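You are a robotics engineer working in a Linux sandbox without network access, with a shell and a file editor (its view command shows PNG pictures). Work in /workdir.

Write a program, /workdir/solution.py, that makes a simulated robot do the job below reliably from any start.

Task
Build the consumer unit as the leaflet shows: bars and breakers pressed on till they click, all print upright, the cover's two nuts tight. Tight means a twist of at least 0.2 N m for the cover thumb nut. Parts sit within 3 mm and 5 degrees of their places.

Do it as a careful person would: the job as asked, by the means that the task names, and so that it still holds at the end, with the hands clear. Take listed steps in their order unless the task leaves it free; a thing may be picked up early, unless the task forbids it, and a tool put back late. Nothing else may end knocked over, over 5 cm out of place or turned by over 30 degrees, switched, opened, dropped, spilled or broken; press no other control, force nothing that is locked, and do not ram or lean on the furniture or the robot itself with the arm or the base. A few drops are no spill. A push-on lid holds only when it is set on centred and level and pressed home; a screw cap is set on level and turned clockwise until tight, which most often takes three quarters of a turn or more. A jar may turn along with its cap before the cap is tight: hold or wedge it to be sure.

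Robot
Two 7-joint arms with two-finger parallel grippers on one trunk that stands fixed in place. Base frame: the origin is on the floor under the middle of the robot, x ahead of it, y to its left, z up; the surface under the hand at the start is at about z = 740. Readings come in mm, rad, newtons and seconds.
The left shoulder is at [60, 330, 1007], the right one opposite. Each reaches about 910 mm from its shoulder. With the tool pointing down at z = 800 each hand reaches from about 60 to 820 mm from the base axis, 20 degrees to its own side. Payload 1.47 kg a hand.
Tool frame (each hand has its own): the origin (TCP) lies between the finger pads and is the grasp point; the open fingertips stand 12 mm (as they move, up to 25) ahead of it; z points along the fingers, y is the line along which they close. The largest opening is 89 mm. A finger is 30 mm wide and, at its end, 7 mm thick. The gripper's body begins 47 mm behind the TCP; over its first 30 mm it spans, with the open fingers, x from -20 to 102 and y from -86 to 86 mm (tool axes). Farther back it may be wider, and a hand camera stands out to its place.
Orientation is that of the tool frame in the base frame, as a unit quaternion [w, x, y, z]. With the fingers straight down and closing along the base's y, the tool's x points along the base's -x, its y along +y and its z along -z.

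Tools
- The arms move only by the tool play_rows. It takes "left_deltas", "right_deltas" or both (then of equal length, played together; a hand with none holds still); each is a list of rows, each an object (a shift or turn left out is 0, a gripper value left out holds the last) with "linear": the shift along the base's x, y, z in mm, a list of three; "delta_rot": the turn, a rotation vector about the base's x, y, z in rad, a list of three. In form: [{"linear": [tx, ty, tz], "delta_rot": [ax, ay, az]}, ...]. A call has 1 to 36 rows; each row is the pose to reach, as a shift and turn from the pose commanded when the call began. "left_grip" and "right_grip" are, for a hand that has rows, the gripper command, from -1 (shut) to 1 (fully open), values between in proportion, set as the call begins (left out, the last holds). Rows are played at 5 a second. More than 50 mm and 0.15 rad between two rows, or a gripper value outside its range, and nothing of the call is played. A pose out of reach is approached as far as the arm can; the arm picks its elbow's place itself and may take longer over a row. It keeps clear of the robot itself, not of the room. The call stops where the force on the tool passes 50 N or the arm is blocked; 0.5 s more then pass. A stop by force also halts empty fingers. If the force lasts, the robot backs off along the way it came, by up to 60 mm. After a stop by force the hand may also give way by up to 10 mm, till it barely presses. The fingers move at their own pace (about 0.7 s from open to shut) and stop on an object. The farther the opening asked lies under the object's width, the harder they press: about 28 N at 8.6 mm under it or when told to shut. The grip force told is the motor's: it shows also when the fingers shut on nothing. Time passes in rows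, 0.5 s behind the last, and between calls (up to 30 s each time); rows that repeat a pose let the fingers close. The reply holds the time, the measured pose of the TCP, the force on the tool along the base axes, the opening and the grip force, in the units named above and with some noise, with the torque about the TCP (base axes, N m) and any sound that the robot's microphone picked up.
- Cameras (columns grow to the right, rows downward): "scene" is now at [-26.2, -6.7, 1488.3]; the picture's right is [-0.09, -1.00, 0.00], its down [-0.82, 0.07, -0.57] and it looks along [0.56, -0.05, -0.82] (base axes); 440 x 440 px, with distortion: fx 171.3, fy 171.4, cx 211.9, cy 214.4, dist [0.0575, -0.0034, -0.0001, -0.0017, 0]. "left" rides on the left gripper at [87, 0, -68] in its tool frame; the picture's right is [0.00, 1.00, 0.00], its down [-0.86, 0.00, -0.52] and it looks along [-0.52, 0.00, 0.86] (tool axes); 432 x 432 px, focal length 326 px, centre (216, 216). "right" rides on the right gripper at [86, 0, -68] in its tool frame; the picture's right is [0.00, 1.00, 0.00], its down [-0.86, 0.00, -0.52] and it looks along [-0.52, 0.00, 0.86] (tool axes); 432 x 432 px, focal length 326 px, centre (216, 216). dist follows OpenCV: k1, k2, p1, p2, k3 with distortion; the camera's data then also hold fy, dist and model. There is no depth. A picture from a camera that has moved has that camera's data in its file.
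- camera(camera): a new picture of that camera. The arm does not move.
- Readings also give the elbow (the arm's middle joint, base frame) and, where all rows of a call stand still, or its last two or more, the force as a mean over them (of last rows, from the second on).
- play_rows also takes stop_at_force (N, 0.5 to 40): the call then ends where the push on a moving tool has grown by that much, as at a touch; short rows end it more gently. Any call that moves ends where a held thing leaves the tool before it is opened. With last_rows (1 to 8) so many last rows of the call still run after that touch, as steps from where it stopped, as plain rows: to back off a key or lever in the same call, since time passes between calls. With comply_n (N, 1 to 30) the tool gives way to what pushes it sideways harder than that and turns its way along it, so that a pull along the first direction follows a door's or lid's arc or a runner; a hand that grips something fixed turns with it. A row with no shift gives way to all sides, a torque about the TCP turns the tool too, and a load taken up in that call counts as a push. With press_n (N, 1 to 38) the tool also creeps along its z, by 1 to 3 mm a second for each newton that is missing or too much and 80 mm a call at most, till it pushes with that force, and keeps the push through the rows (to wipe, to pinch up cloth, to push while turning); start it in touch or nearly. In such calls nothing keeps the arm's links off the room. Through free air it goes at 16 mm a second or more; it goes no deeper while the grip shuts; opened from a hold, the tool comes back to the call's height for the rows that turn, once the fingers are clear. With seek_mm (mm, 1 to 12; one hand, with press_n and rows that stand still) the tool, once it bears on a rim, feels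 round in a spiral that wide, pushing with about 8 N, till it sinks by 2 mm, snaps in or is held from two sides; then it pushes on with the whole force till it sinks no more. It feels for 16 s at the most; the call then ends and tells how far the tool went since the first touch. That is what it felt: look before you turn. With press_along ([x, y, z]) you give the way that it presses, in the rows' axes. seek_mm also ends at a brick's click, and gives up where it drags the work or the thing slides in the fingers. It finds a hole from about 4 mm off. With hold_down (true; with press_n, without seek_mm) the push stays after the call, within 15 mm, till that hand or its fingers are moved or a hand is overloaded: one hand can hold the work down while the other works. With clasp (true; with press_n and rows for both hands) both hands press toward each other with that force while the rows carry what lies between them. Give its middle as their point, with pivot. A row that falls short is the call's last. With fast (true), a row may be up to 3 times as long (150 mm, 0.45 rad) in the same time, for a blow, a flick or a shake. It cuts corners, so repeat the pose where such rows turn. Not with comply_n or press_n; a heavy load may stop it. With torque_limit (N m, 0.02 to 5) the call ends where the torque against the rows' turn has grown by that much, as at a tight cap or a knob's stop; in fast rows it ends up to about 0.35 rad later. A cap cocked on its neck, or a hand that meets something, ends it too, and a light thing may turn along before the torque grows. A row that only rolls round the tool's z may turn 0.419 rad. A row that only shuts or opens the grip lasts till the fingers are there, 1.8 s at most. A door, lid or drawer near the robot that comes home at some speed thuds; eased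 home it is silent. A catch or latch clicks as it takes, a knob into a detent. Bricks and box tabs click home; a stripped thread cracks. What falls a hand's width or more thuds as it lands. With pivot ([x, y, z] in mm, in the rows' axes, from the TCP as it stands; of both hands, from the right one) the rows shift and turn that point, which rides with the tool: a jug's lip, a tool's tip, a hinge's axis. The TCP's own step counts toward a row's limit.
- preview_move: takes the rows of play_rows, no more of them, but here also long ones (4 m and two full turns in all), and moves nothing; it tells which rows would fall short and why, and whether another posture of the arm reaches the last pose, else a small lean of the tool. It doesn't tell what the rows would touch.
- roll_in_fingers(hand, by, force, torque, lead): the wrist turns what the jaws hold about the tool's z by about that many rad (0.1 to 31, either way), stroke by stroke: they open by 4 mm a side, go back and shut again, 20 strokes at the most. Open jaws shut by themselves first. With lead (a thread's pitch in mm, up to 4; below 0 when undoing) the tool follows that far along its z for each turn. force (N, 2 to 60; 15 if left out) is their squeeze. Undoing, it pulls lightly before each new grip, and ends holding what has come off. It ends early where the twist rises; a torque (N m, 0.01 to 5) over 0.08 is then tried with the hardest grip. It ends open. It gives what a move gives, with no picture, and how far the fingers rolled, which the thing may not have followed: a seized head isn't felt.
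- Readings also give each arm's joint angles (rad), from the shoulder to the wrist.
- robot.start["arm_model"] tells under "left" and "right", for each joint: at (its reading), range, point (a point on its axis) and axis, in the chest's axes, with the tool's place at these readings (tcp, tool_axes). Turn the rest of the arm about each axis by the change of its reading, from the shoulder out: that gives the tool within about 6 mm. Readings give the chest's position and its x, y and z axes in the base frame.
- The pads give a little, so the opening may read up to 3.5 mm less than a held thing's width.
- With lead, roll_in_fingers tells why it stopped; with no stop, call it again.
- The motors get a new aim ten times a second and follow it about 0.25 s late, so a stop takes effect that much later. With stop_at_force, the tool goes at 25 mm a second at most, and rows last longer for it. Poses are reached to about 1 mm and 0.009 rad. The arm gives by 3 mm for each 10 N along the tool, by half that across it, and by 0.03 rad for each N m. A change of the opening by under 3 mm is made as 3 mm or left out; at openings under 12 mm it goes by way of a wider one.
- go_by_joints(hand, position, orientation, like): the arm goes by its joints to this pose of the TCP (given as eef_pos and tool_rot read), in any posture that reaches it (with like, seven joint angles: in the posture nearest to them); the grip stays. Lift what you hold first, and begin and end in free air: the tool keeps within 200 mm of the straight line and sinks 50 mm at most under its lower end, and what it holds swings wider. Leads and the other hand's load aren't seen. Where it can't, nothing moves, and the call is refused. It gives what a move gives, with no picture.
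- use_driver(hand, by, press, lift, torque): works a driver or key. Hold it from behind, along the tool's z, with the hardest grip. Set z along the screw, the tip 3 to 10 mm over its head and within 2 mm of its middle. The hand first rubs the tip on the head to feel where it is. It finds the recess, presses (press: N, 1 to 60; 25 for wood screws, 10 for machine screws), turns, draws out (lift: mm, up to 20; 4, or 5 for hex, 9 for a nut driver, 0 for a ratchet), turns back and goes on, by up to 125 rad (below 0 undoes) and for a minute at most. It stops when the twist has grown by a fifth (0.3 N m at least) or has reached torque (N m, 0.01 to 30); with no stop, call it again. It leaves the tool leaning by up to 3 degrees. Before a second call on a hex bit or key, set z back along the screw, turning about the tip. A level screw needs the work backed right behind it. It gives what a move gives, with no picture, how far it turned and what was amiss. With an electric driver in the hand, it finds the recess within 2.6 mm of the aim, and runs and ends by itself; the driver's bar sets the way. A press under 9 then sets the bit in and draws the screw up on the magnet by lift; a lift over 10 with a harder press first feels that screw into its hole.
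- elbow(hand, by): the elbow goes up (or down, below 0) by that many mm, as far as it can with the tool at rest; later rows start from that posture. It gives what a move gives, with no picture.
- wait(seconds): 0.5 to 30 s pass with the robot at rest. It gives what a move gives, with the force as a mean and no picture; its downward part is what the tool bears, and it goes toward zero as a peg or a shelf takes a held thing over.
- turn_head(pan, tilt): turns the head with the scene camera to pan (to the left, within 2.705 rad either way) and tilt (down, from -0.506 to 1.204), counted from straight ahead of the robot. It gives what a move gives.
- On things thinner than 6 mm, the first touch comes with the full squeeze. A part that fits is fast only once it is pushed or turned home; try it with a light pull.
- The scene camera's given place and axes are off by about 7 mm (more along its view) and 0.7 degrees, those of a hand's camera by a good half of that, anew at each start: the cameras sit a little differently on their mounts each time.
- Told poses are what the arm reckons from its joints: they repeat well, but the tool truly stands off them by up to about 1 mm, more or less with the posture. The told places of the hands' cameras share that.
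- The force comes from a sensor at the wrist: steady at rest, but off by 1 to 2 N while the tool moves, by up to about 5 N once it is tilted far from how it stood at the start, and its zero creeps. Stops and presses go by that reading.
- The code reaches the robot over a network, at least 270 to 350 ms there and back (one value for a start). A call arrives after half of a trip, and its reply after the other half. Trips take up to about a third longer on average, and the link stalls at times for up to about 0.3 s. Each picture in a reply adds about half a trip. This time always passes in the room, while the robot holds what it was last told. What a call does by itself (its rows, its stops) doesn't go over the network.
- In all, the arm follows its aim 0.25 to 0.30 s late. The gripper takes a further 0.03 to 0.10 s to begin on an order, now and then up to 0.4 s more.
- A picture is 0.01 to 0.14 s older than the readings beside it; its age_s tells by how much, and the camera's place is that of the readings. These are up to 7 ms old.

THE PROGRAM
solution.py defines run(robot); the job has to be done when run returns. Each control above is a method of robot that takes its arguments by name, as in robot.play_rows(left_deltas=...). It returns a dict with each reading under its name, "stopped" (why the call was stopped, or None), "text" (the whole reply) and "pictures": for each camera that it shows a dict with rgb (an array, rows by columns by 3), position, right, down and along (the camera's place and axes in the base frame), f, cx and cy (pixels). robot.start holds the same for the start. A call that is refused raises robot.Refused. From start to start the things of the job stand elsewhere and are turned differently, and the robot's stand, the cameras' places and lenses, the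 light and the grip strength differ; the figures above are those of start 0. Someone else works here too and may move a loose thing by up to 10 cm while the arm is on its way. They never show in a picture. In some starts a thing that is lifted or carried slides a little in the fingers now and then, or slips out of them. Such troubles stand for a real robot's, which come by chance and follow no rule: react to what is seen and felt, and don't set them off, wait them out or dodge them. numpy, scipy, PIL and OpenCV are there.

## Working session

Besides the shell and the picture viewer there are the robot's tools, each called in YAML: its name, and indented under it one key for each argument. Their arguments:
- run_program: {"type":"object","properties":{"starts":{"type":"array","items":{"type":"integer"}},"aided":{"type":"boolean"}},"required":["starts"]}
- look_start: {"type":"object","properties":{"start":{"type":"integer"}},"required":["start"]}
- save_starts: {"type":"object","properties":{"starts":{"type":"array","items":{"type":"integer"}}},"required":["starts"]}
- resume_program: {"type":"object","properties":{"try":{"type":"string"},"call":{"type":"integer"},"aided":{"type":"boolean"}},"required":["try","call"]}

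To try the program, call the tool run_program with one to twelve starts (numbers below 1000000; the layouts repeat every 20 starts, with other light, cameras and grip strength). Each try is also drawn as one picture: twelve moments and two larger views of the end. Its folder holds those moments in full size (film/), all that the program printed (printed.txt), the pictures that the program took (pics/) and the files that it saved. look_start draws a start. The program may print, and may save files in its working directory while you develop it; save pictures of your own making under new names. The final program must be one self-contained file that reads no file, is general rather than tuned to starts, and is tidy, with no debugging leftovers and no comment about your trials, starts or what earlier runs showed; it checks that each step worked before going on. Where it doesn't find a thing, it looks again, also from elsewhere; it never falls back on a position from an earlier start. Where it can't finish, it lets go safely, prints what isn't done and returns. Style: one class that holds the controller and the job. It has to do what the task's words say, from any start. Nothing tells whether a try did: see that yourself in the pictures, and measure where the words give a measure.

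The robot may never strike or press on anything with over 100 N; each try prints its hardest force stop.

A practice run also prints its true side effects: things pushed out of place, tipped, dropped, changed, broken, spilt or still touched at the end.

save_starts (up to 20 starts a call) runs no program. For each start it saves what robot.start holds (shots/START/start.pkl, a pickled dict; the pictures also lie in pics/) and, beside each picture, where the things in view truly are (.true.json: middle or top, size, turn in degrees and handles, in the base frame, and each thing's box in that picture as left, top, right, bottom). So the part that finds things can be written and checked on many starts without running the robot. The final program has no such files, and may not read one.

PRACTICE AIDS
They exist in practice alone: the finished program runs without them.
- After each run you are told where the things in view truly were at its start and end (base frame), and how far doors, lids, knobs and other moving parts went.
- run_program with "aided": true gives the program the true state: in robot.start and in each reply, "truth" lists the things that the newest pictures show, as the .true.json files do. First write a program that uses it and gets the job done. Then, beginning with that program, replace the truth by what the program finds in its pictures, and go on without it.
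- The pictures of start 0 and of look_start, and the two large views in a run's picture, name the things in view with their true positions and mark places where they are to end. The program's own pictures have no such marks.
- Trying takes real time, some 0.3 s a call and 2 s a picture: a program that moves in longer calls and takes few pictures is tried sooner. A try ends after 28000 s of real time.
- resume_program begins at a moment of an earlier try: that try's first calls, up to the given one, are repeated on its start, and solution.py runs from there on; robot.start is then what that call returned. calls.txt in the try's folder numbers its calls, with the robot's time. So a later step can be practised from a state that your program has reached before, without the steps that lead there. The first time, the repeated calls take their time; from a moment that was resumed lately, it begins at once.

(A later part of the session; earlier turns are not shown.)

```bash
cd /workdir && ls && wc -l src/* && cat mk.sh && ls dev
```

```text
__pycache__
dev
mk.sh
pics
runs
shots
solution.py
src
start0
v
  174 src/p1_geometry.py
  273 src/p2_models.py
  293 src/p3_motion.py
  259 src/p4_vision.py
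  226 src/p5_search.py
  150 src/p6_plan.py
  336 src/p7_job.py
 1711 total
#!/bin/sh
# mk.sh [final]: assemble solution.py from src/ (with the dev hooks unless "final")
cd /workdir
cat src/p*.py > solution.py
[ "$1" = final ] || cat dev/hooks.py >> solution.py
python -m py_compile solution.py && wc -l solution.py
base.py
cams17.pkl
det.py
e1.py
e2.py
e3.py
e4.py
e5.py
e6.py
e7.py
ed.py
fing.py
fing2.py
hooks.py
hooks2.py
hooks3.py
kin.py
lay.py
lg.sh
mb.pkl
mb.py
mb2.py
mc.py
meas.py
mm.py
mont.py
off.py
pr.sh
rect.py
sh.py
t1.py
t10.py
t11.py
t12.py
t13.py
t2.py
t3.py
t4.py
t5.py
t6.py
t7.py
t8.py
t9.py
tr.py
vt.py
```

```bash
cd /workdir && cat src/p1* src/p2*
```

```text
"""Builds the consumer unit: three bars, seven modules, the cover and its two nuts.

Every thing is modelled as a few boxes. The same model serves to find it in the
hand cameras' pictures, to measure its pose from its edges, to choose grasps and
to keep the arms clear of it. Lengths are in mm, angles in rad; a pose is a 4x4
matrix, and a box is the 4x4 map of the cube [-1, 1]^3.
"""
import contextlib
import functools
import itertools
from types import SimpleNamespace

import cv2
import numpy as np
from scipy.optimize import linear_sum_assignment
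from scipy.spatial.transform import Rotation

cv2.setNumThreads(1)

X, Y, Z = np.eye(3)
HANDS = ("left", "right")
OTHER = {"left": "right", "right": "left"}


# ---------------------------------------------------------------- geometry

def dot(a, b):
    return np.sum(a * b, axis=-1)


def length(v):
    return np.linalg.norm(v, axis=-1)


def unit(v):
    return v / np.maximum(length(v), 1e-12)[..., None]


def turn(axis, angle):
    """Rotation matrices about unit axes; both arguments broadcast."""
    angle = np.asarray(angle, float)[..., None, None]
    cross = np.cross(np.asarray(axis, float)[..., None, :], -np.eye(3))
    return np.eye(3) + np.sin(angle) * cross + (1 - np.cos(angle)) * (cross @ cross)


def turn_vector(rotation):
    return Rotation.from_matrix(rotation).as_rotvec()


def squared(matrix):
    """The rotation nearest to a matrix."""
    u, _, v = np.linalg.svd(matrix)
    return u @ v


def rotate(rotation, v):
    return (rotation @ np.asarray(v, float)[..., None])[..., 0]


def frame(rotation=np.eye(3), position=(0, 0, 0)):
    rotation, position = np.asarray(rotation, float), np.asarray(position, float)
    pose = np.zeros(np.broadcast_shapes(rotation.shape[:-2], position.shape[:-1]) + (4, 4))
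    pose[..., :3, :3], pose[..., :3, 3], pose[..., 3, 3] = rotation, position, 1
    return pose


def shift(v):
    return frame(position=v)


def spin(axis, angle, about=(0, 0, 0)):
    """The pose change that turns about an axis through a point."""
    rotation = turn(axis, angle)
    return frame(rotation, about - rotate(rotation, about))


def place(pose, points):
    return rotate(pose[..., :3, :3], points) + pose[..., :3, 3]


def inverse(pose):
    return np.linalg.inv(pose)


def apart(a, b, point=(0, 0, 0)):
    """How far two poses put a point apart, and the angle between them."""
    return length(place(a, point) - place(b, point)), length(turn_vector(a[:3, :3] @ b[:3, :3].T))


def angle_about(axis, p, q):
    """The turn about an axis that brings p toward q."""
    return np.arctan2(dot(axis, np.cross(p, q)), dot(p, q) - dot(axis, p) * dot(axis, q))


def angles_for(h, axis, p, value):
    """The two turns of p about an axis after which h . p equals a value (NaN if none)."""
    fixed = dot(h, axis) * dot(axis, p)
    a, b = dot(h, p) - fixed, dot(h, np.cross(axis, p))
    cosine = (value - fixed) / np.maximum(np.hypot(a, b), 1e-9)
    spread = np.where(abs(cosine) <= 1, np.arccos(np.clip(cosine, -1, 1)), np.nan)
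    return np.arctan2(b, a) + np.stack([spread, -spread])


def box(x0, x1, y0, y1, z0, z1):
    low, high = np.array([x0, y0, z0], float), np.array([x1, y1, z1], float)
    return frame(np.diag(abs(high - low) / 2), (low + high) / 2)


def beam(a, b, half_width, half_thickness, side=X, overhang=0.0):
    """Boxes that run from a to b, with their width as nearly along `side` as can be."""
    a, b = np.asarray(a, float), np.asarray(b, float)
    along = unit(b - a)
    normal = unit(np.cross(along, side) + 1e-6)
    columns = [np.cross(normal, along) * half_width, normal * half_thickness,
               (b - a) / 2 + along * overhang]
    return frame(np.stack(columns, -1), (a + b) / 2)


def extent(boxes):
    """Half the size of the boxes along the axes of the frame they are given in."""
    return abs(boxes[..., :3, :3]).sum(-1)


def lowest(boxes):
    return (boxes[..., 2, 3] - extent(boxes)[..., 2]).min(-1)


def separation(a, b):
    """A lower bound on the distance of paired boxes; below zero they overlap."""
    edges_a, edges_b = a[:, :3, :3], b[:, :3, :3]
    axes_a, axes_b = unit(edges_a.swapaxes(1, 2)), unit(edges_b.swapaxes(1, 2))
    crossed = np.cross(axes_a[:, :, None], axes_b[:, None]).reshape(-1, 9, 3)
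    axes = np.concatenate([axes_a, axes_b, unit(crossed + 1e-9)], 1)
    between = abs(axes @ (b[:, :3, 3:] - a[:, :3, 3:]))[..., 0]
    return (between - abs(axes @ edges_a).sum(-1) - abs(axes @ edges_b).sum(-1)).max(-1)


def clearance(movers, obstacles, cap=20.0):
    """For each set of boxes (..., n, 4, 4), its distance from the obstacles, up to a cap."""
    sets = movers.reshape((-1,) + movers.shape[-3:])
    result = np.full(len(sets), float(cap))
    centres, halves = obstacles[:, :3, 3].astype("f4"), extent(obstacles).astype("f4")
    for first in range(0, len(sets), 64):
        chunk = sets[first:first + 64]
        own_centres, own_halves = chunk[..., :3, 3].astype("f4"), extent(chunk).astype("f4")
        near = np.ones(chunk.shape[:2] + (len(obstacles),), bool)
        for k in range(3):
            near &= (abs(own_centres[..., k, None] - centres[:, k])
                     < own_halves[..., k, None] + halves[:, k] + cap)
        i, j, k = np.nonzero(near)
        if len(i):
            np.minimum.at(result, first + i, separation(chunk[i, j], obstacles[k]))
    return result.reshape(movers.shape[:-3])


def hidden(points, eye, boxes, skin=0.25):
    """Which points have a box between them and the eye; the boxes' outer skin is clear."""
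    if not len(points):
        return np.zeros(0, bool)
    middle = points.mean(0)
    sight = eye - middle
    offsets = boxes[:, :3, 3] - middle
    nearest = np.clip(offsets @ sight / (sight @ sight), 0, 1)[:, None] * sight
    boxes = boxes[length(offsets - nearest) < length(extent(boxes)) + length(points - middle).max()]
    into = inverse(boxes).astype("f4")
    bound = np.maximum(1 - skin / np.linalg.norm(boxes[:, :3, :3], axis=1), 0.01)[..., None].astype("f4")
    start = into[:, :3, :3] @ points.T.astype("f4") + into[:, :3, 3:]
    way = place(into, eye).astype("f4")[..., None] - start
    way[way == 0] = 1e-9
    a, b = (-bound - start) / way, (bound - start) / way
    enter, leave = np.minimum(a, b).max(1), np.maximum(a, b).min(1)
    return ((leave > np.maximum(enter, 0)) & (enter < 1)).any(0)


# ---------------------------------------------------------------- models

# The ranges of hue (degrees), saturation and brightness in which each material shows.
COLOURS = {
    "white": ((-180, 180), (0, 0.15), (0.35, 9)), "black": ((10, 60), (0, 0.36), (0, 0.38)),
    "hole": ((-180, 180), (0, 1), (0, 0.3)), "wood": ((32, 42), (0.22, 0.4), (0.45, 1.1)),
    "red": ((-6, 12), (0.42, 1), (0.25, 9)), "orange": ((19, 27), (0.48, 1), (0.25, 9)),
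    "yellow": ((42, 51), (0.45, 1), (0.35, 9)), "brass": ((34, 58), (0.44, 1), (0.25, 9)),
    "green": ((85, 145), (0.25, 1), (0.15, 9)), "blue": ((215, 240), (0.25, 1), (0.2, 9)),
    "purple": ((262, 300), (0.2, 1), (0.2, 9)),
}
UPRIGHT = [np.eye(3)]
ON_A_SIDE = list(turn(Y, [np.pi / 2, -np.pi / 2]))
ON_AN_END = list(turn(X, [np.pi / 2, -np.pi / 2]))
FULL_OPENING = 88.9


def ring(centre, axis, radius, count=16):
    """Points on a circle and its direction at each."""
    spokes = rotate(turn(axis, np.arange(count) * 2 * np.pi / count), np.roll(axis, 1))
    return centre + radius * spokes, np.cross(axis, spokes)


def line(a, b, count):
    """Points on a straight edge and its direction at each."""
    points = np.linspace(a, b, count)
    return points, np.tile(unit(points[-1] - points[0]), (count, 1))


def make_shape(parts, rests, step, marks=(), box_edges=True, **traits):
    """Samples the visible edges and faces of a union of (material, box) parts.

    A later part covers an earlier one, and parts 1 mm thin are only paint. `marks` are
    further edges and `rests` the rotations in which the thing can lie on the table.
    Its traits are: `pinches`, the (box, axis) pairs that it may be gripped across;
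    `slides`, sideways offsets of the fingers there; `yaws`, the range in which it may be
    turned on the table; `twins`, in how many turns it fits its place; and `entry`, the
    height above its place from which it passes close by other things.
    """
    boxes = np.array([b for _, b in parts])
    materials = np.array(["air"] + [m for m, _ in parts])
    into = inverse(boxes)[:, None]

    def material_at(points):
        inside = (abs(place(into, points)) <= 1).all(-1)
        return materials[(inside * np.arange(1, len(boxes) + 1)[:, None]).max(0)]

    def spread(half):
        count = max(1, round(2 * length(half) / step))
        return ((np.arange(count) + 0.5) / count * 2 - 1)[:, None] * half

    def inset(half):
        span = max(length(half) - 1.8, 0)
        return np.linspace(-span, span, 2 + int(span / step))[:, None] * unit(half)

    edges, faces = list(marks), []
    for material, b in parts:
        centre = b[:3, 3]
        for k in range(3):
            u, v, w = np.roll(b[:3, :3].T, k, axis=0)
            for su, sv in itertools.product((-1, 1), repeat=2):
                points = centre + su * u + sv * v + spread(w)
                around = np.array([material_at(points + 0.3 * (i * unit(u) + j * unit(v)))
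                                   for i, j in ((1, 1), (1, -1), (-1, -1), (-1, 1))])
                air = (around == "air").sum(0)
                mixed = ((around != "air") & (around != material)).any(0)
                points = points[(air == 3) | (mixed & (air > 0))]
                if box_edges:
                    edges.append((points, np.tile(unit(w), (len(points), 1))))
            for side in (w, -w):
                points = centre + side + (inset(u)[:, None] + inset(v)).reshape(-1, 3)
                points = points[(material_at(points + 0.3 * unit(side)) == "air")
                                & (material_at(points - 0.3 * unit(side)) == material)]
                if min(length(u), length(v)) > 2.2 and (material in COLOURS or material == "paint"):
                    faces.append((points, np.tile(unit(side), (len(points), 1)),
                                  np.full(len(points), material, "U8")))
    edge_points, edge_ways = map(np.concatenate, zip(*edges))
    distinct = np.sort(np.unique(np.round(edge_points, 1), axis=0, return_index=True)[1])
    face_points, face_normals, face_materials = map(np.concatenate, zip(*faces))
    volumes = abs(np.linalg.det(boxes))
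    solid = np.array([np.linalg.norm(b[:3, :3], axis=0).min() > 0.51 for b in boxes])
    return SimpleNamespace(
        **{"slides": [0], "yaws": (-np.pi, np.pi), "twins": 1, **traits},
        parts=parts, boxes=boxes[solid], rests=rests, box_edges=box_edges, grasps=None,
        centre=volumes @ boxes[:, :3, 3] / volumes.sum(), radius=length(edge_points[:, :2]).max(),
        edges=edge_points[distinct], edge_ways=edge_ways[distinct],
        faces=face_points, normals=face_normals, materials=face_materials)


def module_shape(width):
    """A breaker or switch: x across the rail's slot, the toggle toward -y, z up."""
    w = width / 2
    body, nose = box(-w, w, -40, 40, 5, 44), box(-w, w, -22.5, 22.5, 44, 62)
    parts = [("white", body), ("white", nose),
             ("white", box(-w, w, -40, -18.5, 0, 5)), ("white", box(-w, w, 18.5, 40, 0, 5)),
             ("paint", box(2.5 - w, w - 2.5, -21, -10, 62, 70)),
             ("paint", box(0.8 - w, w - 0.8, 4, 21.7, 61, 62))]
    return make_shape(parts, UPRIGHT + ON_A_SIDE + ON_AN_END, 3.0, entry=25, pinches=[
        (nose, 1), (body, 1), (body, 0),
        (box(-w, w, -40, -23, 0, 44), 2), (box(-w, w, 23, 40, 0, 44), 2)])


def terminal_shape():
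    body = box(-40, 40, -7, 7, 0, 16)
    parts = [("paint", body), ("metal", box(-34, 34, -4, 4, 16, 25))]
    screws = [ring(np.array([x, 0, 27]), Z, 2.85, 10) for x in np.arange(-27.5, 28, 11)]
    return make_shape(parts, UPRIGHT + ON_AN_END[:1], 3.0, screws, twins=2, entry=12,
                      pinches=[(body, 1), (body, 0), (box(-34, 34, -4, 4, 0, 27), 2)])


def busbar_shape():
    body = box(-80, 80, -6, 6, 0, 20)
    teeth = [("copper", box(x - 4.5, x + 4.5, -3, 3, 20, 27)) for x in range(-72, 73, 18)]
    return make_shape([("paint", body)] + teeth, UPRIGHT + ON_AN_END[:1], 3.0, twins=2, entry=12,
                      pinches=[(body, 1), (box(-76, 76, -5, 5, 0, 27), 2)])


def nut_shape():
    parts = [("brass", box(-12.2, 12.2, -4.6, 4.6, 0, 16)), ("brass", box(-4.6, 4.6, -12.2, 12.2, 0, 16)),
             ("brass", box(-9.2, 9.2, -9.2, 9.2, 0, 16)), ("hole", box(-2.3, 2.3, -2.3, 2.3, 15, 16))]
    rings = [ring(15.6 * Z, Z, 12.8, 28), ring(0.5 * Z, Z, 12.8, 28), ring(16 * Z, Z, 3, 10)]
    across = box(-NUT_WIDTH / 2, NUT_WIDTH / 2, -1.5, 1.5, 5.5, NUT_HEIGHT)
    return make_shape(parts, UPRIGHT, 3.0, rings, box_edges=False, yaws=(0, 0), twins=8, entry=11, slides=[-10, 0, 10],
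                      pinches=[(spin(Z, k * np.pi / 8) @ across, 0) for k in range(8)])


def cover_shape():
    ribs = [box(-80, 80, y - 6, y + 6, 3, 21) for y in (42, -58)]
    parts = [("white", box(-118, 118, 15.5, 100, 0, 3)), ("white", box(-118, 118, -100, -31.5, 0, 3)),
             ("white", box(-118, -82, -31.5, 15.5, 0, 3)), ("white", box(82, 118, -31.5, 15.5, 0, 3)),
             ("yellow", box(-75, 75, -89, -77, 2, 3))] + [("grey", rib) for rib in ribs]
    rings = [ring(np.array([x, 0, 3]), Z, 4, 10) for x in (-STUD_X, STUD_X)]
    return make_shape(parts, UPRIGHT, 5.0, rings, entry=28, pinches=[(ribs[0], 1)])


def base_shape(added=()):
    """The base and the parts added to it: x runs toward the main switch, y toward the terminal bars."""
    parts = [("white", box(-115, 115, -97, 97, 0, 3)), ("metal", box(-81.8, 81.8, -25.5, 9.5, 11.2, 12.3))]
    rings = []
    for s in (-1, 1):
        parts += [("white", box(-118, 118, s * 97, s * 100, 0, RIM)),
                  ("white", box(s * 115, s * 118, -97, 97, 0, RIM)),
                  ("black", box(s * 81.8, s * 86.4, -27.5, 11.5, 3, 29.5)),
                  ("black", box(s * 80.8, s * 83.3, -64.7, -48.8, 3, 11.7)),
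                  ("black", box(s * 67, s * 80.8, -64.7, -62.2, 3, 11.7))]
        for x in (-52, 52):
            parts.append(("black", box(x + s * 40.8, x + s * 43.3, 47.8, 68.2, 3, 11.7)))
            parts += [("black", box(x + s * 27, x + s * 40.8, y, y + 2.5, 3, 11.7)) for y in (47.8, 65.7)]
        rings += [ring(np.array([x, s * y, 28]), Y, 12) for x in (-70, 0, 70) for y in (97, 100.4)]
    for name, kind in KINDS.items():
        if name in BARS:
            x, y, half = kind.seat[0], kind.seat[1], (80, 6) if name == "busbar" else (40, 7)
            parts.append((kind.paint, box(x - half[0], x + half[0], y - half[1], y + half[1], 2.3, 3.3)))
        elif name in MODULES:
            x, half = kind.seat[0], 17 if kind.shape == "double" else 8
            parts.append((kind.paint, box(x - half, x + half, -6.7, 3.9, 12, 13)))
    shape = make_shape(parts + list(added), UPRIGHT, 6.0, rings)
    posts = [box(x - r, x + r, -r, r, 3, top) for x in (-STUD_X, STUD_X) for r, top in ((5.3, RIM), (3, STUD_TOP))]
    shape.boxes = np.concatenate([shape.boxes, posts])
    return shape


def leaflet_shape():
    """A board that faces the robot and leans back over its foot, with bare table before it."""
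    parts = [("wood", box(-260, 260, -125, -100, -0.9, 0)), ("foot", box(-210, 210, -94, 96.5, 0, 2)),
             ("white", beam((0, -95, 1), (0, 93, 264), 210, 1))]
    parts += [("wood", box(s * 215, s * 260, -100, 0, -0.9, 0)) for s in (-1, 1)]
    marks = [line((-208, -96.5, 1), (208, -96.5, 1), 50)]
    for x in (-210.3, 210.3):
        marks += [line((x, -90, 2), (x, 94, 2), 20), line((x, -93, 6), (x, 90, 262), 30)]
    return make_shape(parts, UPRIGHT, 12.0, marks, box_edges=False, yaws=(-2.6, -0.5))


def finger_tip(opening):
    """How far the fingertips stand ahead of the TCP."""
    return np.sqrt(55 ** 2 - (opening / 2 - 9) ** 2) - 29.2


def finger_outline(opening):
    """The edges that the fully open fingers show their camera, in the tool's frame."""
    w, lines = opening / 2, []
    for s in (-1, 1):
        lines += [line((16, s * (w + 3), 9.5), (16, s * (w + 6), 9.5), 6),
                  line((16, s * (w + 6.7), 7.5), (16, s * (w + 6.7), -2.5), 10),
                  line((-10, s * w, 10.85), (10, s * w, 10.85), 12),
                  line((-14.6, s * w, 6), (-14.6, s * w, -14), 14)]
    return tuple(map(np.concatenate, zip(*lines)))


def gripper_boxes(opening):
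    """The gripper in its tool frame: two pads first, then the rest from front to back."""
    w, tip = opening / 2, finger_tip(opening)
    elbow_y, elbow_z = 52 + 0.7 * w, -44 - 0.013 * w * w
    sides = [[box(-15, 15, s * w, s * (w + 7), tip - 42, tip),
              box(-8, 8, s * (w + 7), s * (w + 14.5), tip - 42, tip - 9),
              box(-14, 14, s * (w + 1), s * (w + 20), -50, tip - 40),
              beam((0, s * (w + 14), tip - 46), (0, s * elbow_y, elbow_z), 11, 7, overhang=3)] for s in (-1, 1)]
    return np.array([b for pair in zip(*sides) for b in pair] + [
        box(-25, 33, -55, 55, -100, -47), box(-9, 9, -elbow_y - 4, elbow_y + 4, -90, elbow_z),
        box(74, 110, -15, 15, -101, -66), box(33, 80, -7, 7, -128, -90), box(-58, -25, -22, 22, -123, -81),
        box(-39, 39, -53, 53, -150, -100), box(-43, 43, -43, 43, -200, -150)])


def make_grasps(shape):
    """Tool poses in a shape's frame at which the pads bear well on one of its pinches.

    Grasps of one group differ only a little in where they take hold.
    """
    def grid(u, v, inset, spacing, most):
        rows = []
        for half in (u, v):
            span = max(length(half) - inset, 0)
            count = min(2 * round(span / spacing) + 1, most)
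            rows.append(np.linspace(-span, span, count)[:, None] * unit(half) * (count > 1))
        return (rows[0][:, None] + rows[1]).reshape(-1, 3)

    found, turns = [], np.arange(24) * np.pi / 12
    for b, k in shape.pinches:
        closing, u, v = np.roll(b[:3, :3].T, -k, axis=0)
        width, area = 2 * length(closing), 4 * length(u) * length(v)
        tips, spots = b[:3, 3] + grid(u, v, 1.5, 3.7, 15), b[:3, 3] + grid(u, v, 0.8, 1.6, 61)
        boxes = gripper_boxes(width + 0.6)
        for y, angle, slide in itertools.product((unit(closing), -unit(closing)), turns, shape.slides):
            z = turn(y, angle) @ unit(u)
            axes = np.stack([np.cross(y, z), y, z], 1)
            tools = frame(axes, tips + slide * axes[:, 0] - finger_tip(width) * z)
            local = (spots - tips[:, None]) @ axes
            on_pad = (abs(local[..., 0] - slide) < 15) & (local[..., 2] < 0) & (local[..., 2] > -36)
            bearing = np.minimum(on_pad.mean(1) * area / min(area, 260), 1)
            keep = bearing > 0.4
            keep[keep] = ((clearance(tools[keep, None] @ boxes[:2], shape.boxes, 1) > 0.1)
                          & (clearance(tools[keep, None] @ boxes[2:], shape.boxes, 3) > 2))
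            contacts = on_pad[keep] @ spots / on_pad[keep].sum(1)[:, None]
            lever = length(np.cross(contacts - shape.centre, y))
            costs = 2 * (1 - bearing[keep]) ** 2 + (lever / 45) ** 2 + (abs(slide) / 20) ** 2
            groups = 1000 * len(found) + np.round(contacts / 28) @ (100, 10, 1)
            found.append((tools[keep], np.full(keep.sum(), width), contacts, costs, groups))
    fields = ("tools", "widths", "contacts", "costs", "groups")
    return SimpleNamespace(**dict(zip(fields, map(np.concatenate, zip(*found)))))


def subset(grasps, index):
    return SimpleNamespace(**{field: values[[index]] for field, values in vars(grasps).items()})


RIM, STUD_X, STUD_TOP = 54.0, 101.0, 73.0
NOSE_TOP, THREAD_TOP, NUT_WIDTH, NUT_HEIGHT = 69.8, 63.0, 26.4, 16.0
BARS = ("busbar", "earth bar", "neutral bar")
MODULES = ("main switch", "earth leakage module", "hob breaker", "oven breaker",
           "socket breaker", "fridge breaker", "light breaker")
NUTS = ("first nut", "second nut")

# Every thing's shape, the colour of its painted faces and its place in the base's frame.
KINDS = {name: SimpleNamespace(shape=shape, paint=paint, seat=seat and np.array(seat, float))
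         for name, shape, paint, seat in [
    ("leaflet", "leaflet", None, None),
    ("base", "base", None, None),
    ("busbar", "busbar", "orange", (0, -55.5, 3)),
    ("earth bar", "terminal", "green", (52, 58, 3)),
    ("neutral bar", "terminal", "blue", (-52, 58, 3)),
    ("main switch", "double", "red", (63, -8, 7.8)),
    ("earth leakage module", "double", "yellow", (27, -8, 7.8)),
    ("hob breaker", "single", "black", (0, -8, 7.8)),
    ("oven breaker", "single", "purple", (-18, -8, 7.8)),
    ("socket breaker", "single", "blue", (-36, -8, 7.8)),
    ("fridge breaker", "single", "orange", (-54, -8, 7.8)),
    ("light breaker", "single", "green", (-72, -8, 7.8)),
    ("cover", "cover", None, (0, 0, RIM)),
    ("first nut", "nut", None, (STUD_X, 0, THREAD_TOP)),
    ("second nut", "nut", None, (-STUD_X, 0, THREAD_TOP)),
]}
```

```bash
cd /workdir && cat src/p3*
```

```text
# ---------------------------------------------------------------- the robot and the job

TABLE = 740.0
CAMERA = frame(turn(Y, -0.543) @ turn(Z, np.pi / 2), (86.3, 0, -67.4))
WORKSPACE = ((150, -780), (1150, 700))
NO_BOXES = np.zeros((0, 4, 4))
STAND_OFF = 76.0      # from this far back, the camera looks straight at what is to be gripped
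CARRY_HEIGHT = 92.0   # above the table, this clears everything but the leaflet
HAND_OVER_COST = 2.5
GIVE = 0.25           # mm that a hand gives way sideways for each newton
TIGHT = 0.3           # N m; half as much again as the nuts need
STROKE = 1.36         # how far the fingers can turn a nut without meeting the modules

# How far a pose may be off, along and about three axes, when it is fitted to a picture.
ON_TABLE = (30, 30, 1e-3, 1e-5, 1e-5, 0.5)
NEAR_TABLE = (30, 30, 0.1, 1e-5, 1e-5, 0.5)
IN_HAND = (8, 0.03, 8, 0.001, 0.25, 0.001)
IN_SEAT = (2, 2, 5, 0.1, 0.1, 0.05)
IN_THE_AIR = (5, 5, 5, 0.1, 0.1, 0.1)
CLOSING_IN = (8, 5, 3, 2, 2)   # pixels within which edges are sought, round by round
GOOD_FIT, FAIR_FIT, POOR_FIT = 0.5, 0.3, 0.2


class Builder:
    """Drives both arms through the job. A step that fails raises RuntimeError."""

    def __init__(self, robot):
        self.robot, self.state = robot, robot.start
        self.arms = {hand: self.read_arm(robot.start, hand) for hand in HANDS}
        self.shapes = {
            "single": module_shape(17.6), "double": module_shape(35.6), "terminal": terminal_shape(),
            "busbar": busbar_shape(), "nut": nut_shape(), "cover": cover_shape(),
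            "base": base_shape(), "leaflet": leaflet_shape()}
        self.table = TABLE
        self.mount = {hand: CAMERA for hand in HANDS}       # each camera's pose on its gripper
        self.gains = {hand: np.ones(3) for hand in HANDS}   # each camera's white balance
        self.poses = {}     # the things that rest on the table
        self.held = {}      # hand -> name, pose in the tool's frame, grasp
        self.lost = {}      # where things were before they went missing
        self.placed = None  # the part that stands in its place and is not yet fast
        self.done = []
        self.spots = []     # places where the table has been seen to carry something
        self.clicked = False
        self.random = np.random.default_rng(0)

    # ------------------------------------------------------------ the arms' model

    @staticmethod
    def read_arm(start, hand):
        model = start["arm_model"][hand]
        chest = frame(np.transpose(start["chest axes"]), start["chest position"])
        axes, points = unit(rotate(chest[:3, :3], model["axis"])), place(chest, model["point"])
        wrist_end = points[6] + axes[6] * dot(points[5] - points[6], axes[6])
        links = {2: beam(points[1], points[3], 70, 60, axes[3], 50),
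                 3: beam(points[3], points[4], 70, 55, axes[3], 45),
                 5: beam(points[5], wrist_end, 70, 50, axes[5], 45)}
        return SimpleNamespace(
            at=np.array(model["at"]), limits=np.array(model["range"]), axes=axes, points=points, links=links,
            tool=chest @ frame(squared(np.transpose(model["tool_axes"])), model["tcp"]))

    def joint_motion(self, hand, joint, change):
        return spin(self.arms[hand].axes[joint], change, self.arms[hand].points[joint])

    def forward(self, hand, postures):
        """The tool's pose and the links' boxes at joint angles."""
        arm, motion, links = self.arms[hand], np.eye(4), []
        for joint in range(7):
            motion = motion @ self.joint_motion(hand, joint, postures[..., joint] - arm.at[joint])
            if joint in arm.links:
                links.append(motion @ arm.links[joint])
        return motion @ arm.tool, np.stack(links, -3)

    def postures(self, hand, tools):
        """The joint angles that reach each tool pose, for many angles of the last joint."""
        arm = self.arms[hand]
        w, shoulder, elbow, wrist = arm.axes, arm.points[0], arm.points[3], arm.points[4]
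        upper, fore = elbow - shoulder, wrist - elbow
        d7 = np.linspace(*arm.limits[6], 64) - arm.at[6]
        motion = (tools @ inverse(arm.tool))[:, None] @ self.joint_motion(hand, 6, -d7)
        v = rotate(motion[..., :3, :3].swapaxes(-1, -2), shoulder - motion[..., :3, 3]) - wrist
        d4 = angles_for(upper, w[3], fore, (dot(v, v) - upper @ upper - fore @ fore) / 2)
        d4 = d4[int(upper @ np.cross(w[3], fore) > 0)]
        u = place(self.joint_motion(hand, 3, -d4), shoulder) - wrist
        d6 = angles_for(w[4], w[5], v, dot(w[4], u))
        d5 = angle_about(w[4], rotate(turn(w[5], d6), v), u)
        rest = motion[..., :3, :3] @ (turn(w[3], d4) @ turn(w[4], d5) @ turn(w[5], d6)).swapaxes(-1, -2)
        third = rotate(rest, w[2])
        d2 = angles_for(w[0], w[1], w[2], dot(w[0], third))
        d1 = angle_about(w[0], rotate(turn(w[1], d2), w[2]), third)
        second = rotate(turn(w[1], -d2), rotate(turn(w[0], -d1), rotate(rest, w[1])))
        changes = np.stack(np.broadcast_arrays(d1, d2, angle_about(w[2], w[1], second), d4, d5, d6, d7), -1)
        middle = arm.limits.mean(1)
        angles = (arm.at + changes - middle + np.pi) % (2 * np.pi) - np.pi + middle
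        return np.moveaxis(angles, 2, 0).reshape(len(tools), -1, 7)

    def strain(self, hand, postures):
        """A posture's cost: near its limits, stretched out or with the elbow swung aside."""
        limits = self.arms[hand].limits
        margin = np.minimum(postures - limits[:, 0], limits[:, 1] - postures)
        cost = (10 * (np.maximum(0.5 - margin, 0) ** 2).sum(-1) + 8 * np.maximum(0.95 - postures[..., 3], 0) ** 2
                + 0.5 * postures[..., 2] ** 2 + 0.2 * postures[..., 4] ** 2)
        return np.where(margin.min(-1) > 0.15, cost, np.inf)

    def reach(self, hand, tools, hovers=None):
        """The cost of reaching each tool pose straight from its hover, and the posture there."""
        costs, chosen, now = [np.zeros(0)], [np.zeros((0, 7))], self.joints(hand)
        obstacles = self.obstacles()
        for first in range(0, len(tools), 40):
            postures = self.postures(hand, tools[first:first + 40])
            cost = self.strain(hand, postures) + 0.03 * np.nan_to_num((postures - now) ** 2).sum(-1)
            best = np.arange(len(cost)), cost.argmin(1)
            cost, posture = cost[best], np.nan_to_num(postures[best])
            cost[clearance(self.forward(hand, posture)[1], obstacles, 12) < 10] = np.inf
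            if hovers is not None:
                postures = self.postures(hand, hovers[first:first + 40])
                change = np.nan_to_num((postures - posture[:, None]) ** 2).sum(-1)
                extra = np.where(change < 1.5, 0.3 * self.strain(hand, postures) + change, np.inf)
                best = best[0], extra.argmin(1)
                cost, posture = cost + extra[best], np.nan_to_num(postures[best])
            costs.append(cost)
            chosen.append(posture)
        return np.concatenate(costs), np.concatenate(chosen)

    # ------------------------------------------------------------ what is where

    def tool(self, hand):
        quaternion = np.roll(self.state[hand + "_tool_rot"], -1)
        return frame(Rotation.from_quat(quaternion).as_matrix(), self.state[hand + "_eef_pos"])

    def joints(self, hand):
        return np.array(self.state[hand + "_joint angles"], float)

    def width(self, hand):
        return self.state[hand + "_width"]

    def force(self, hand):
        return np.array(self.state.get(hand + "_mean force") or self.state[hand + "_force"], float)

    def shape(self, name):
        return self.shapes[KINDS[name].shape]

    def hand_boxes(self, hand):
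        """The gripper and what it holds, in the tool's frame."""
        boxes = gripper_boxes(self.width(hand))
        if hand not in self.held:
            return boxes
        return np.concatenate([boxes, self.held[hand].pose @ self.shape(self.held[hand].name).boxes])

    def arm_boxes(self, hand, postures):
        tools, links = self.forward(hand, postures)
        return np.concatenate([tools[..., None, :, :] @ self.hand_boxes(hand), links], -3)

    def solids(self, *without):
        """The boxes of the things at rest."""
        return np.concatenate([NO_BOXES] + [pose @ self.shape(name).boxes
                                            for name, pose in self.poses.items() if name not in without])

    def obstacles(self, *without):
        """The table and the things on it; till the leaflet is found, all the room it could take."""
        boxes = [box(-200, 1500, -1200, 1200, self.table - 100, self.table)]
        if "leaflet" in self.poses:
            boxes.append(self.poses["leaflet"] @ beam((0, -95, 1), (0, 93, 264), 216, 7, overhang=6))
        else:
            boxes.append(box(600, 1500, -1200, 1200, self.table, self.table + 270))
        return np.concatenate([boxes, self.solids(*without)])

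    # ------------------------------------------------------------ moving

    def command(self, control, **arguments):
        """Calls one of the robot's controls and tells why it was stopped, if it was."""
        self.state = getattr(self.robot, control)(**arguments)
        self.clicked |= any(line.startswith("heard") and ("snap" in line or "click" in line)
                            for line in self.state["text"].splitlines())
        self.check_grips()
        return self.state["stopped"]

    def nudge(self, hand, way, swing=(0, 0, 0), step=30.0, roll=0.12, delay=0, hold=0, **options):
        """Shifts and turns the tool along a straight line, with still rows before and after."""
        way, swing = np.asarray(way, float), np.asarray(swing, float)
        count = int(np.clip(np.ceil(max(length(way) / step, length(swing) / roll)), 1, 36 - delay - hold))
        rows = [{"linear": (share * way).tolist(), "delta_rot": (share * swing).tolist()}
                for share in np.clip(np.arange(1 - delay, count + hold + 1) / count, 0, 1)]
        return self.command("play_rows", **{hand + "_deltas": rows}, **options)

    def glide(self, hand, goal, gain=1.0, **options):
        now = self.tool(hand)
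        way, swing = goal[:3, 3] - now[:3, 3], turn_vector(goal[:3, :3] @ now[:3, :3].T)
        return self.nudge(hand, gain * way, gain * swing, **options)

    def settle(self, hand, goal, point=(0, 0, 0), within=0.35):
        """Corrects the tool's pose till a point that rides with it is at its goal."""
        for _ in range(5):
            distance, angle = apart(self.tool(hand), goal, point)
            if distance < within and angle < 0.02 * within:
                break
            self.glide(hand, goal, 1.0 if distance > 2 else 0.8, step=10, hold=1)
        if apart(self.tool(hand), goal, point)[0] > 2.5:
            raise RuntimeError("the hand does not get to its place")

    @staticmethod
    def grip(hand, opening):
        return {hand + "_grip": float(np.clip(2 * opening / FULL_OPENING - 1, -1, 1))}

    def open_to(self, hand, opening):
        self.nudge(hand, (0, 0, 0), **self.grip(hand, opening))

    def check_grips(self):
        """Raises if a part has left the fingers, and notes where to look for it."""
        for hand, held in list(self.held.items()):
            if self.width(hand) < 3:
                self.lost[held.name] = self.tool(hand)[:3, 3]
                del self.held[hand]
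                raise RuntimeError("it slipped out of the fingers")

    def route(self, hand, goal):
        """Postures by way of which the arm gets to a goal clear of everything."""
        start, limits = self.joints(hand), self.arms[hand].limits
        obstacles = np.concatenate([self.obstacles(), self.arm_boxes(OTHER[hand], self.joints(OTHER[hand]))])

        def room(postures):
            return clearance(self.arm_boxes(hand, postures), obstacles, 20)

        def clear(a, b):
            path = np.linspace(a, b, int(abs(b - a).max() / 0.05) + 3)
            allowed = np.minimum(ends[0] + 40 * length(path - start), ends[1] + 40 * length(path - goal))
            return (room(path) > np.minimum(allowed, 18) - 2).all()

        ends = room(np.array([start, goal]))
        if ends[1] < 1:
            raise RuntimeError("there is no room for the arm")
        if clear(start, goal):
            return [goal]
        detours = self.random.normal((0, -0.2, 0, 0, 0, 0, 0), (0.25, 0.2, 0.1, 0.25, 0.1, 0.3, 0.1), (90, 7))
        vias = start + self.random.choice((0, 0.5, 1), (90, 1)) * (goal - start) + detours
        vias = np.clip(vias[np.argsort(length(detours))], limits[:, 0] + 0.2, limits[:, 1] - 0.2)
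        leaving, arriving = [], []
        for via in vias[room(vias) > 18]:
            out, back = clear(start, via), clear(via, goal)
            if out and back:
                return [via, goal]
            leaving += [via] * int(out)
            arriving += [via] * int(back)
        for a, b in itertools.product(leaving[:8], arriving[:8]):
            if clear(a, b):
                return [a, b, goal]
        raise RuntimeError("there is no clear way for the arm")

    def swing(self, hand, goal, tool=None, splits=3):
        """Goes straight in joint space, in legs along which the tool stays near a straight line."""
        path = np.linspace(self.joints(hand), goal, 9)
        tools = self.forward(hand, path)[0]
        tool, points = tools[-1] if tool is None else tool, tools[:, :3, 3]
        straight = (length(points - np.linspace(points[0], points[-1], 9)).max() < 150
                    and points[:, 2].min() > points[[0, -1], 2].min() - 35)
        if straight or not splits:
            try:
                stopped = self.command(
                    "go_by_joints", hand=hand, position=tool[:3, 3].tolist(), like=goal.tolist(),
                    orientation=np.roll(Rotation.from_matrix(tool[:3, :3]).as_quat(), 1).tolist())
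                if stopped:
                    raise RuntimeError(f"the arm was stopped: {stopped}")
                return
            except self.robot.Refused:
                if not splits:
                    raise
        self.swing(hand, path[4], None, splits - 1)
        self.swing(hand, goal, tool, splits - 1)

    def travel(self, hand, posture, tool=None, make_way=True):
        """Takes an arm through free air to a posture, after the other one has made way."""
        other = OTHER[hand]
        path = self.arm_boxes(hand, np.linspace(self.joints(hand), posture, 8))
        if make_way and clearance(path, self.arm_boxes(other, self.joints(other)), 70).min() < 70:
            self.park(other)
        *vias, goal = self.route(hand, posture)
        for via in vias:
            self.swing(hand, via)
        self.swing(hand, goal, tool)

    def go_to(self, hand, tool, onward=None, make_way=True):
        """Travels to a tool pose, in a posture from which the arm can glide on to another."""
        cost, posture = self.reach(hand, tool[None]) if onward is None else self.reach(hand, onward[None], tool[None])
        if not np.isfinite(cost[0]):
            raise RuntimeError("a pose is out of reach")
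        self.travel(hand, posture[0], tool, make_way)

    def park(self, hand):
        side = 1 if hand == "left" else -1
        tool = frame(turn(Z, 0.5 * side) @ turn(X, np.pi), (360, 470 * side, self.table + 300))
        if apart(self.tool(hand), tool)[0] > 20:
            self.go_to(hand, tool, make_way=False)
```

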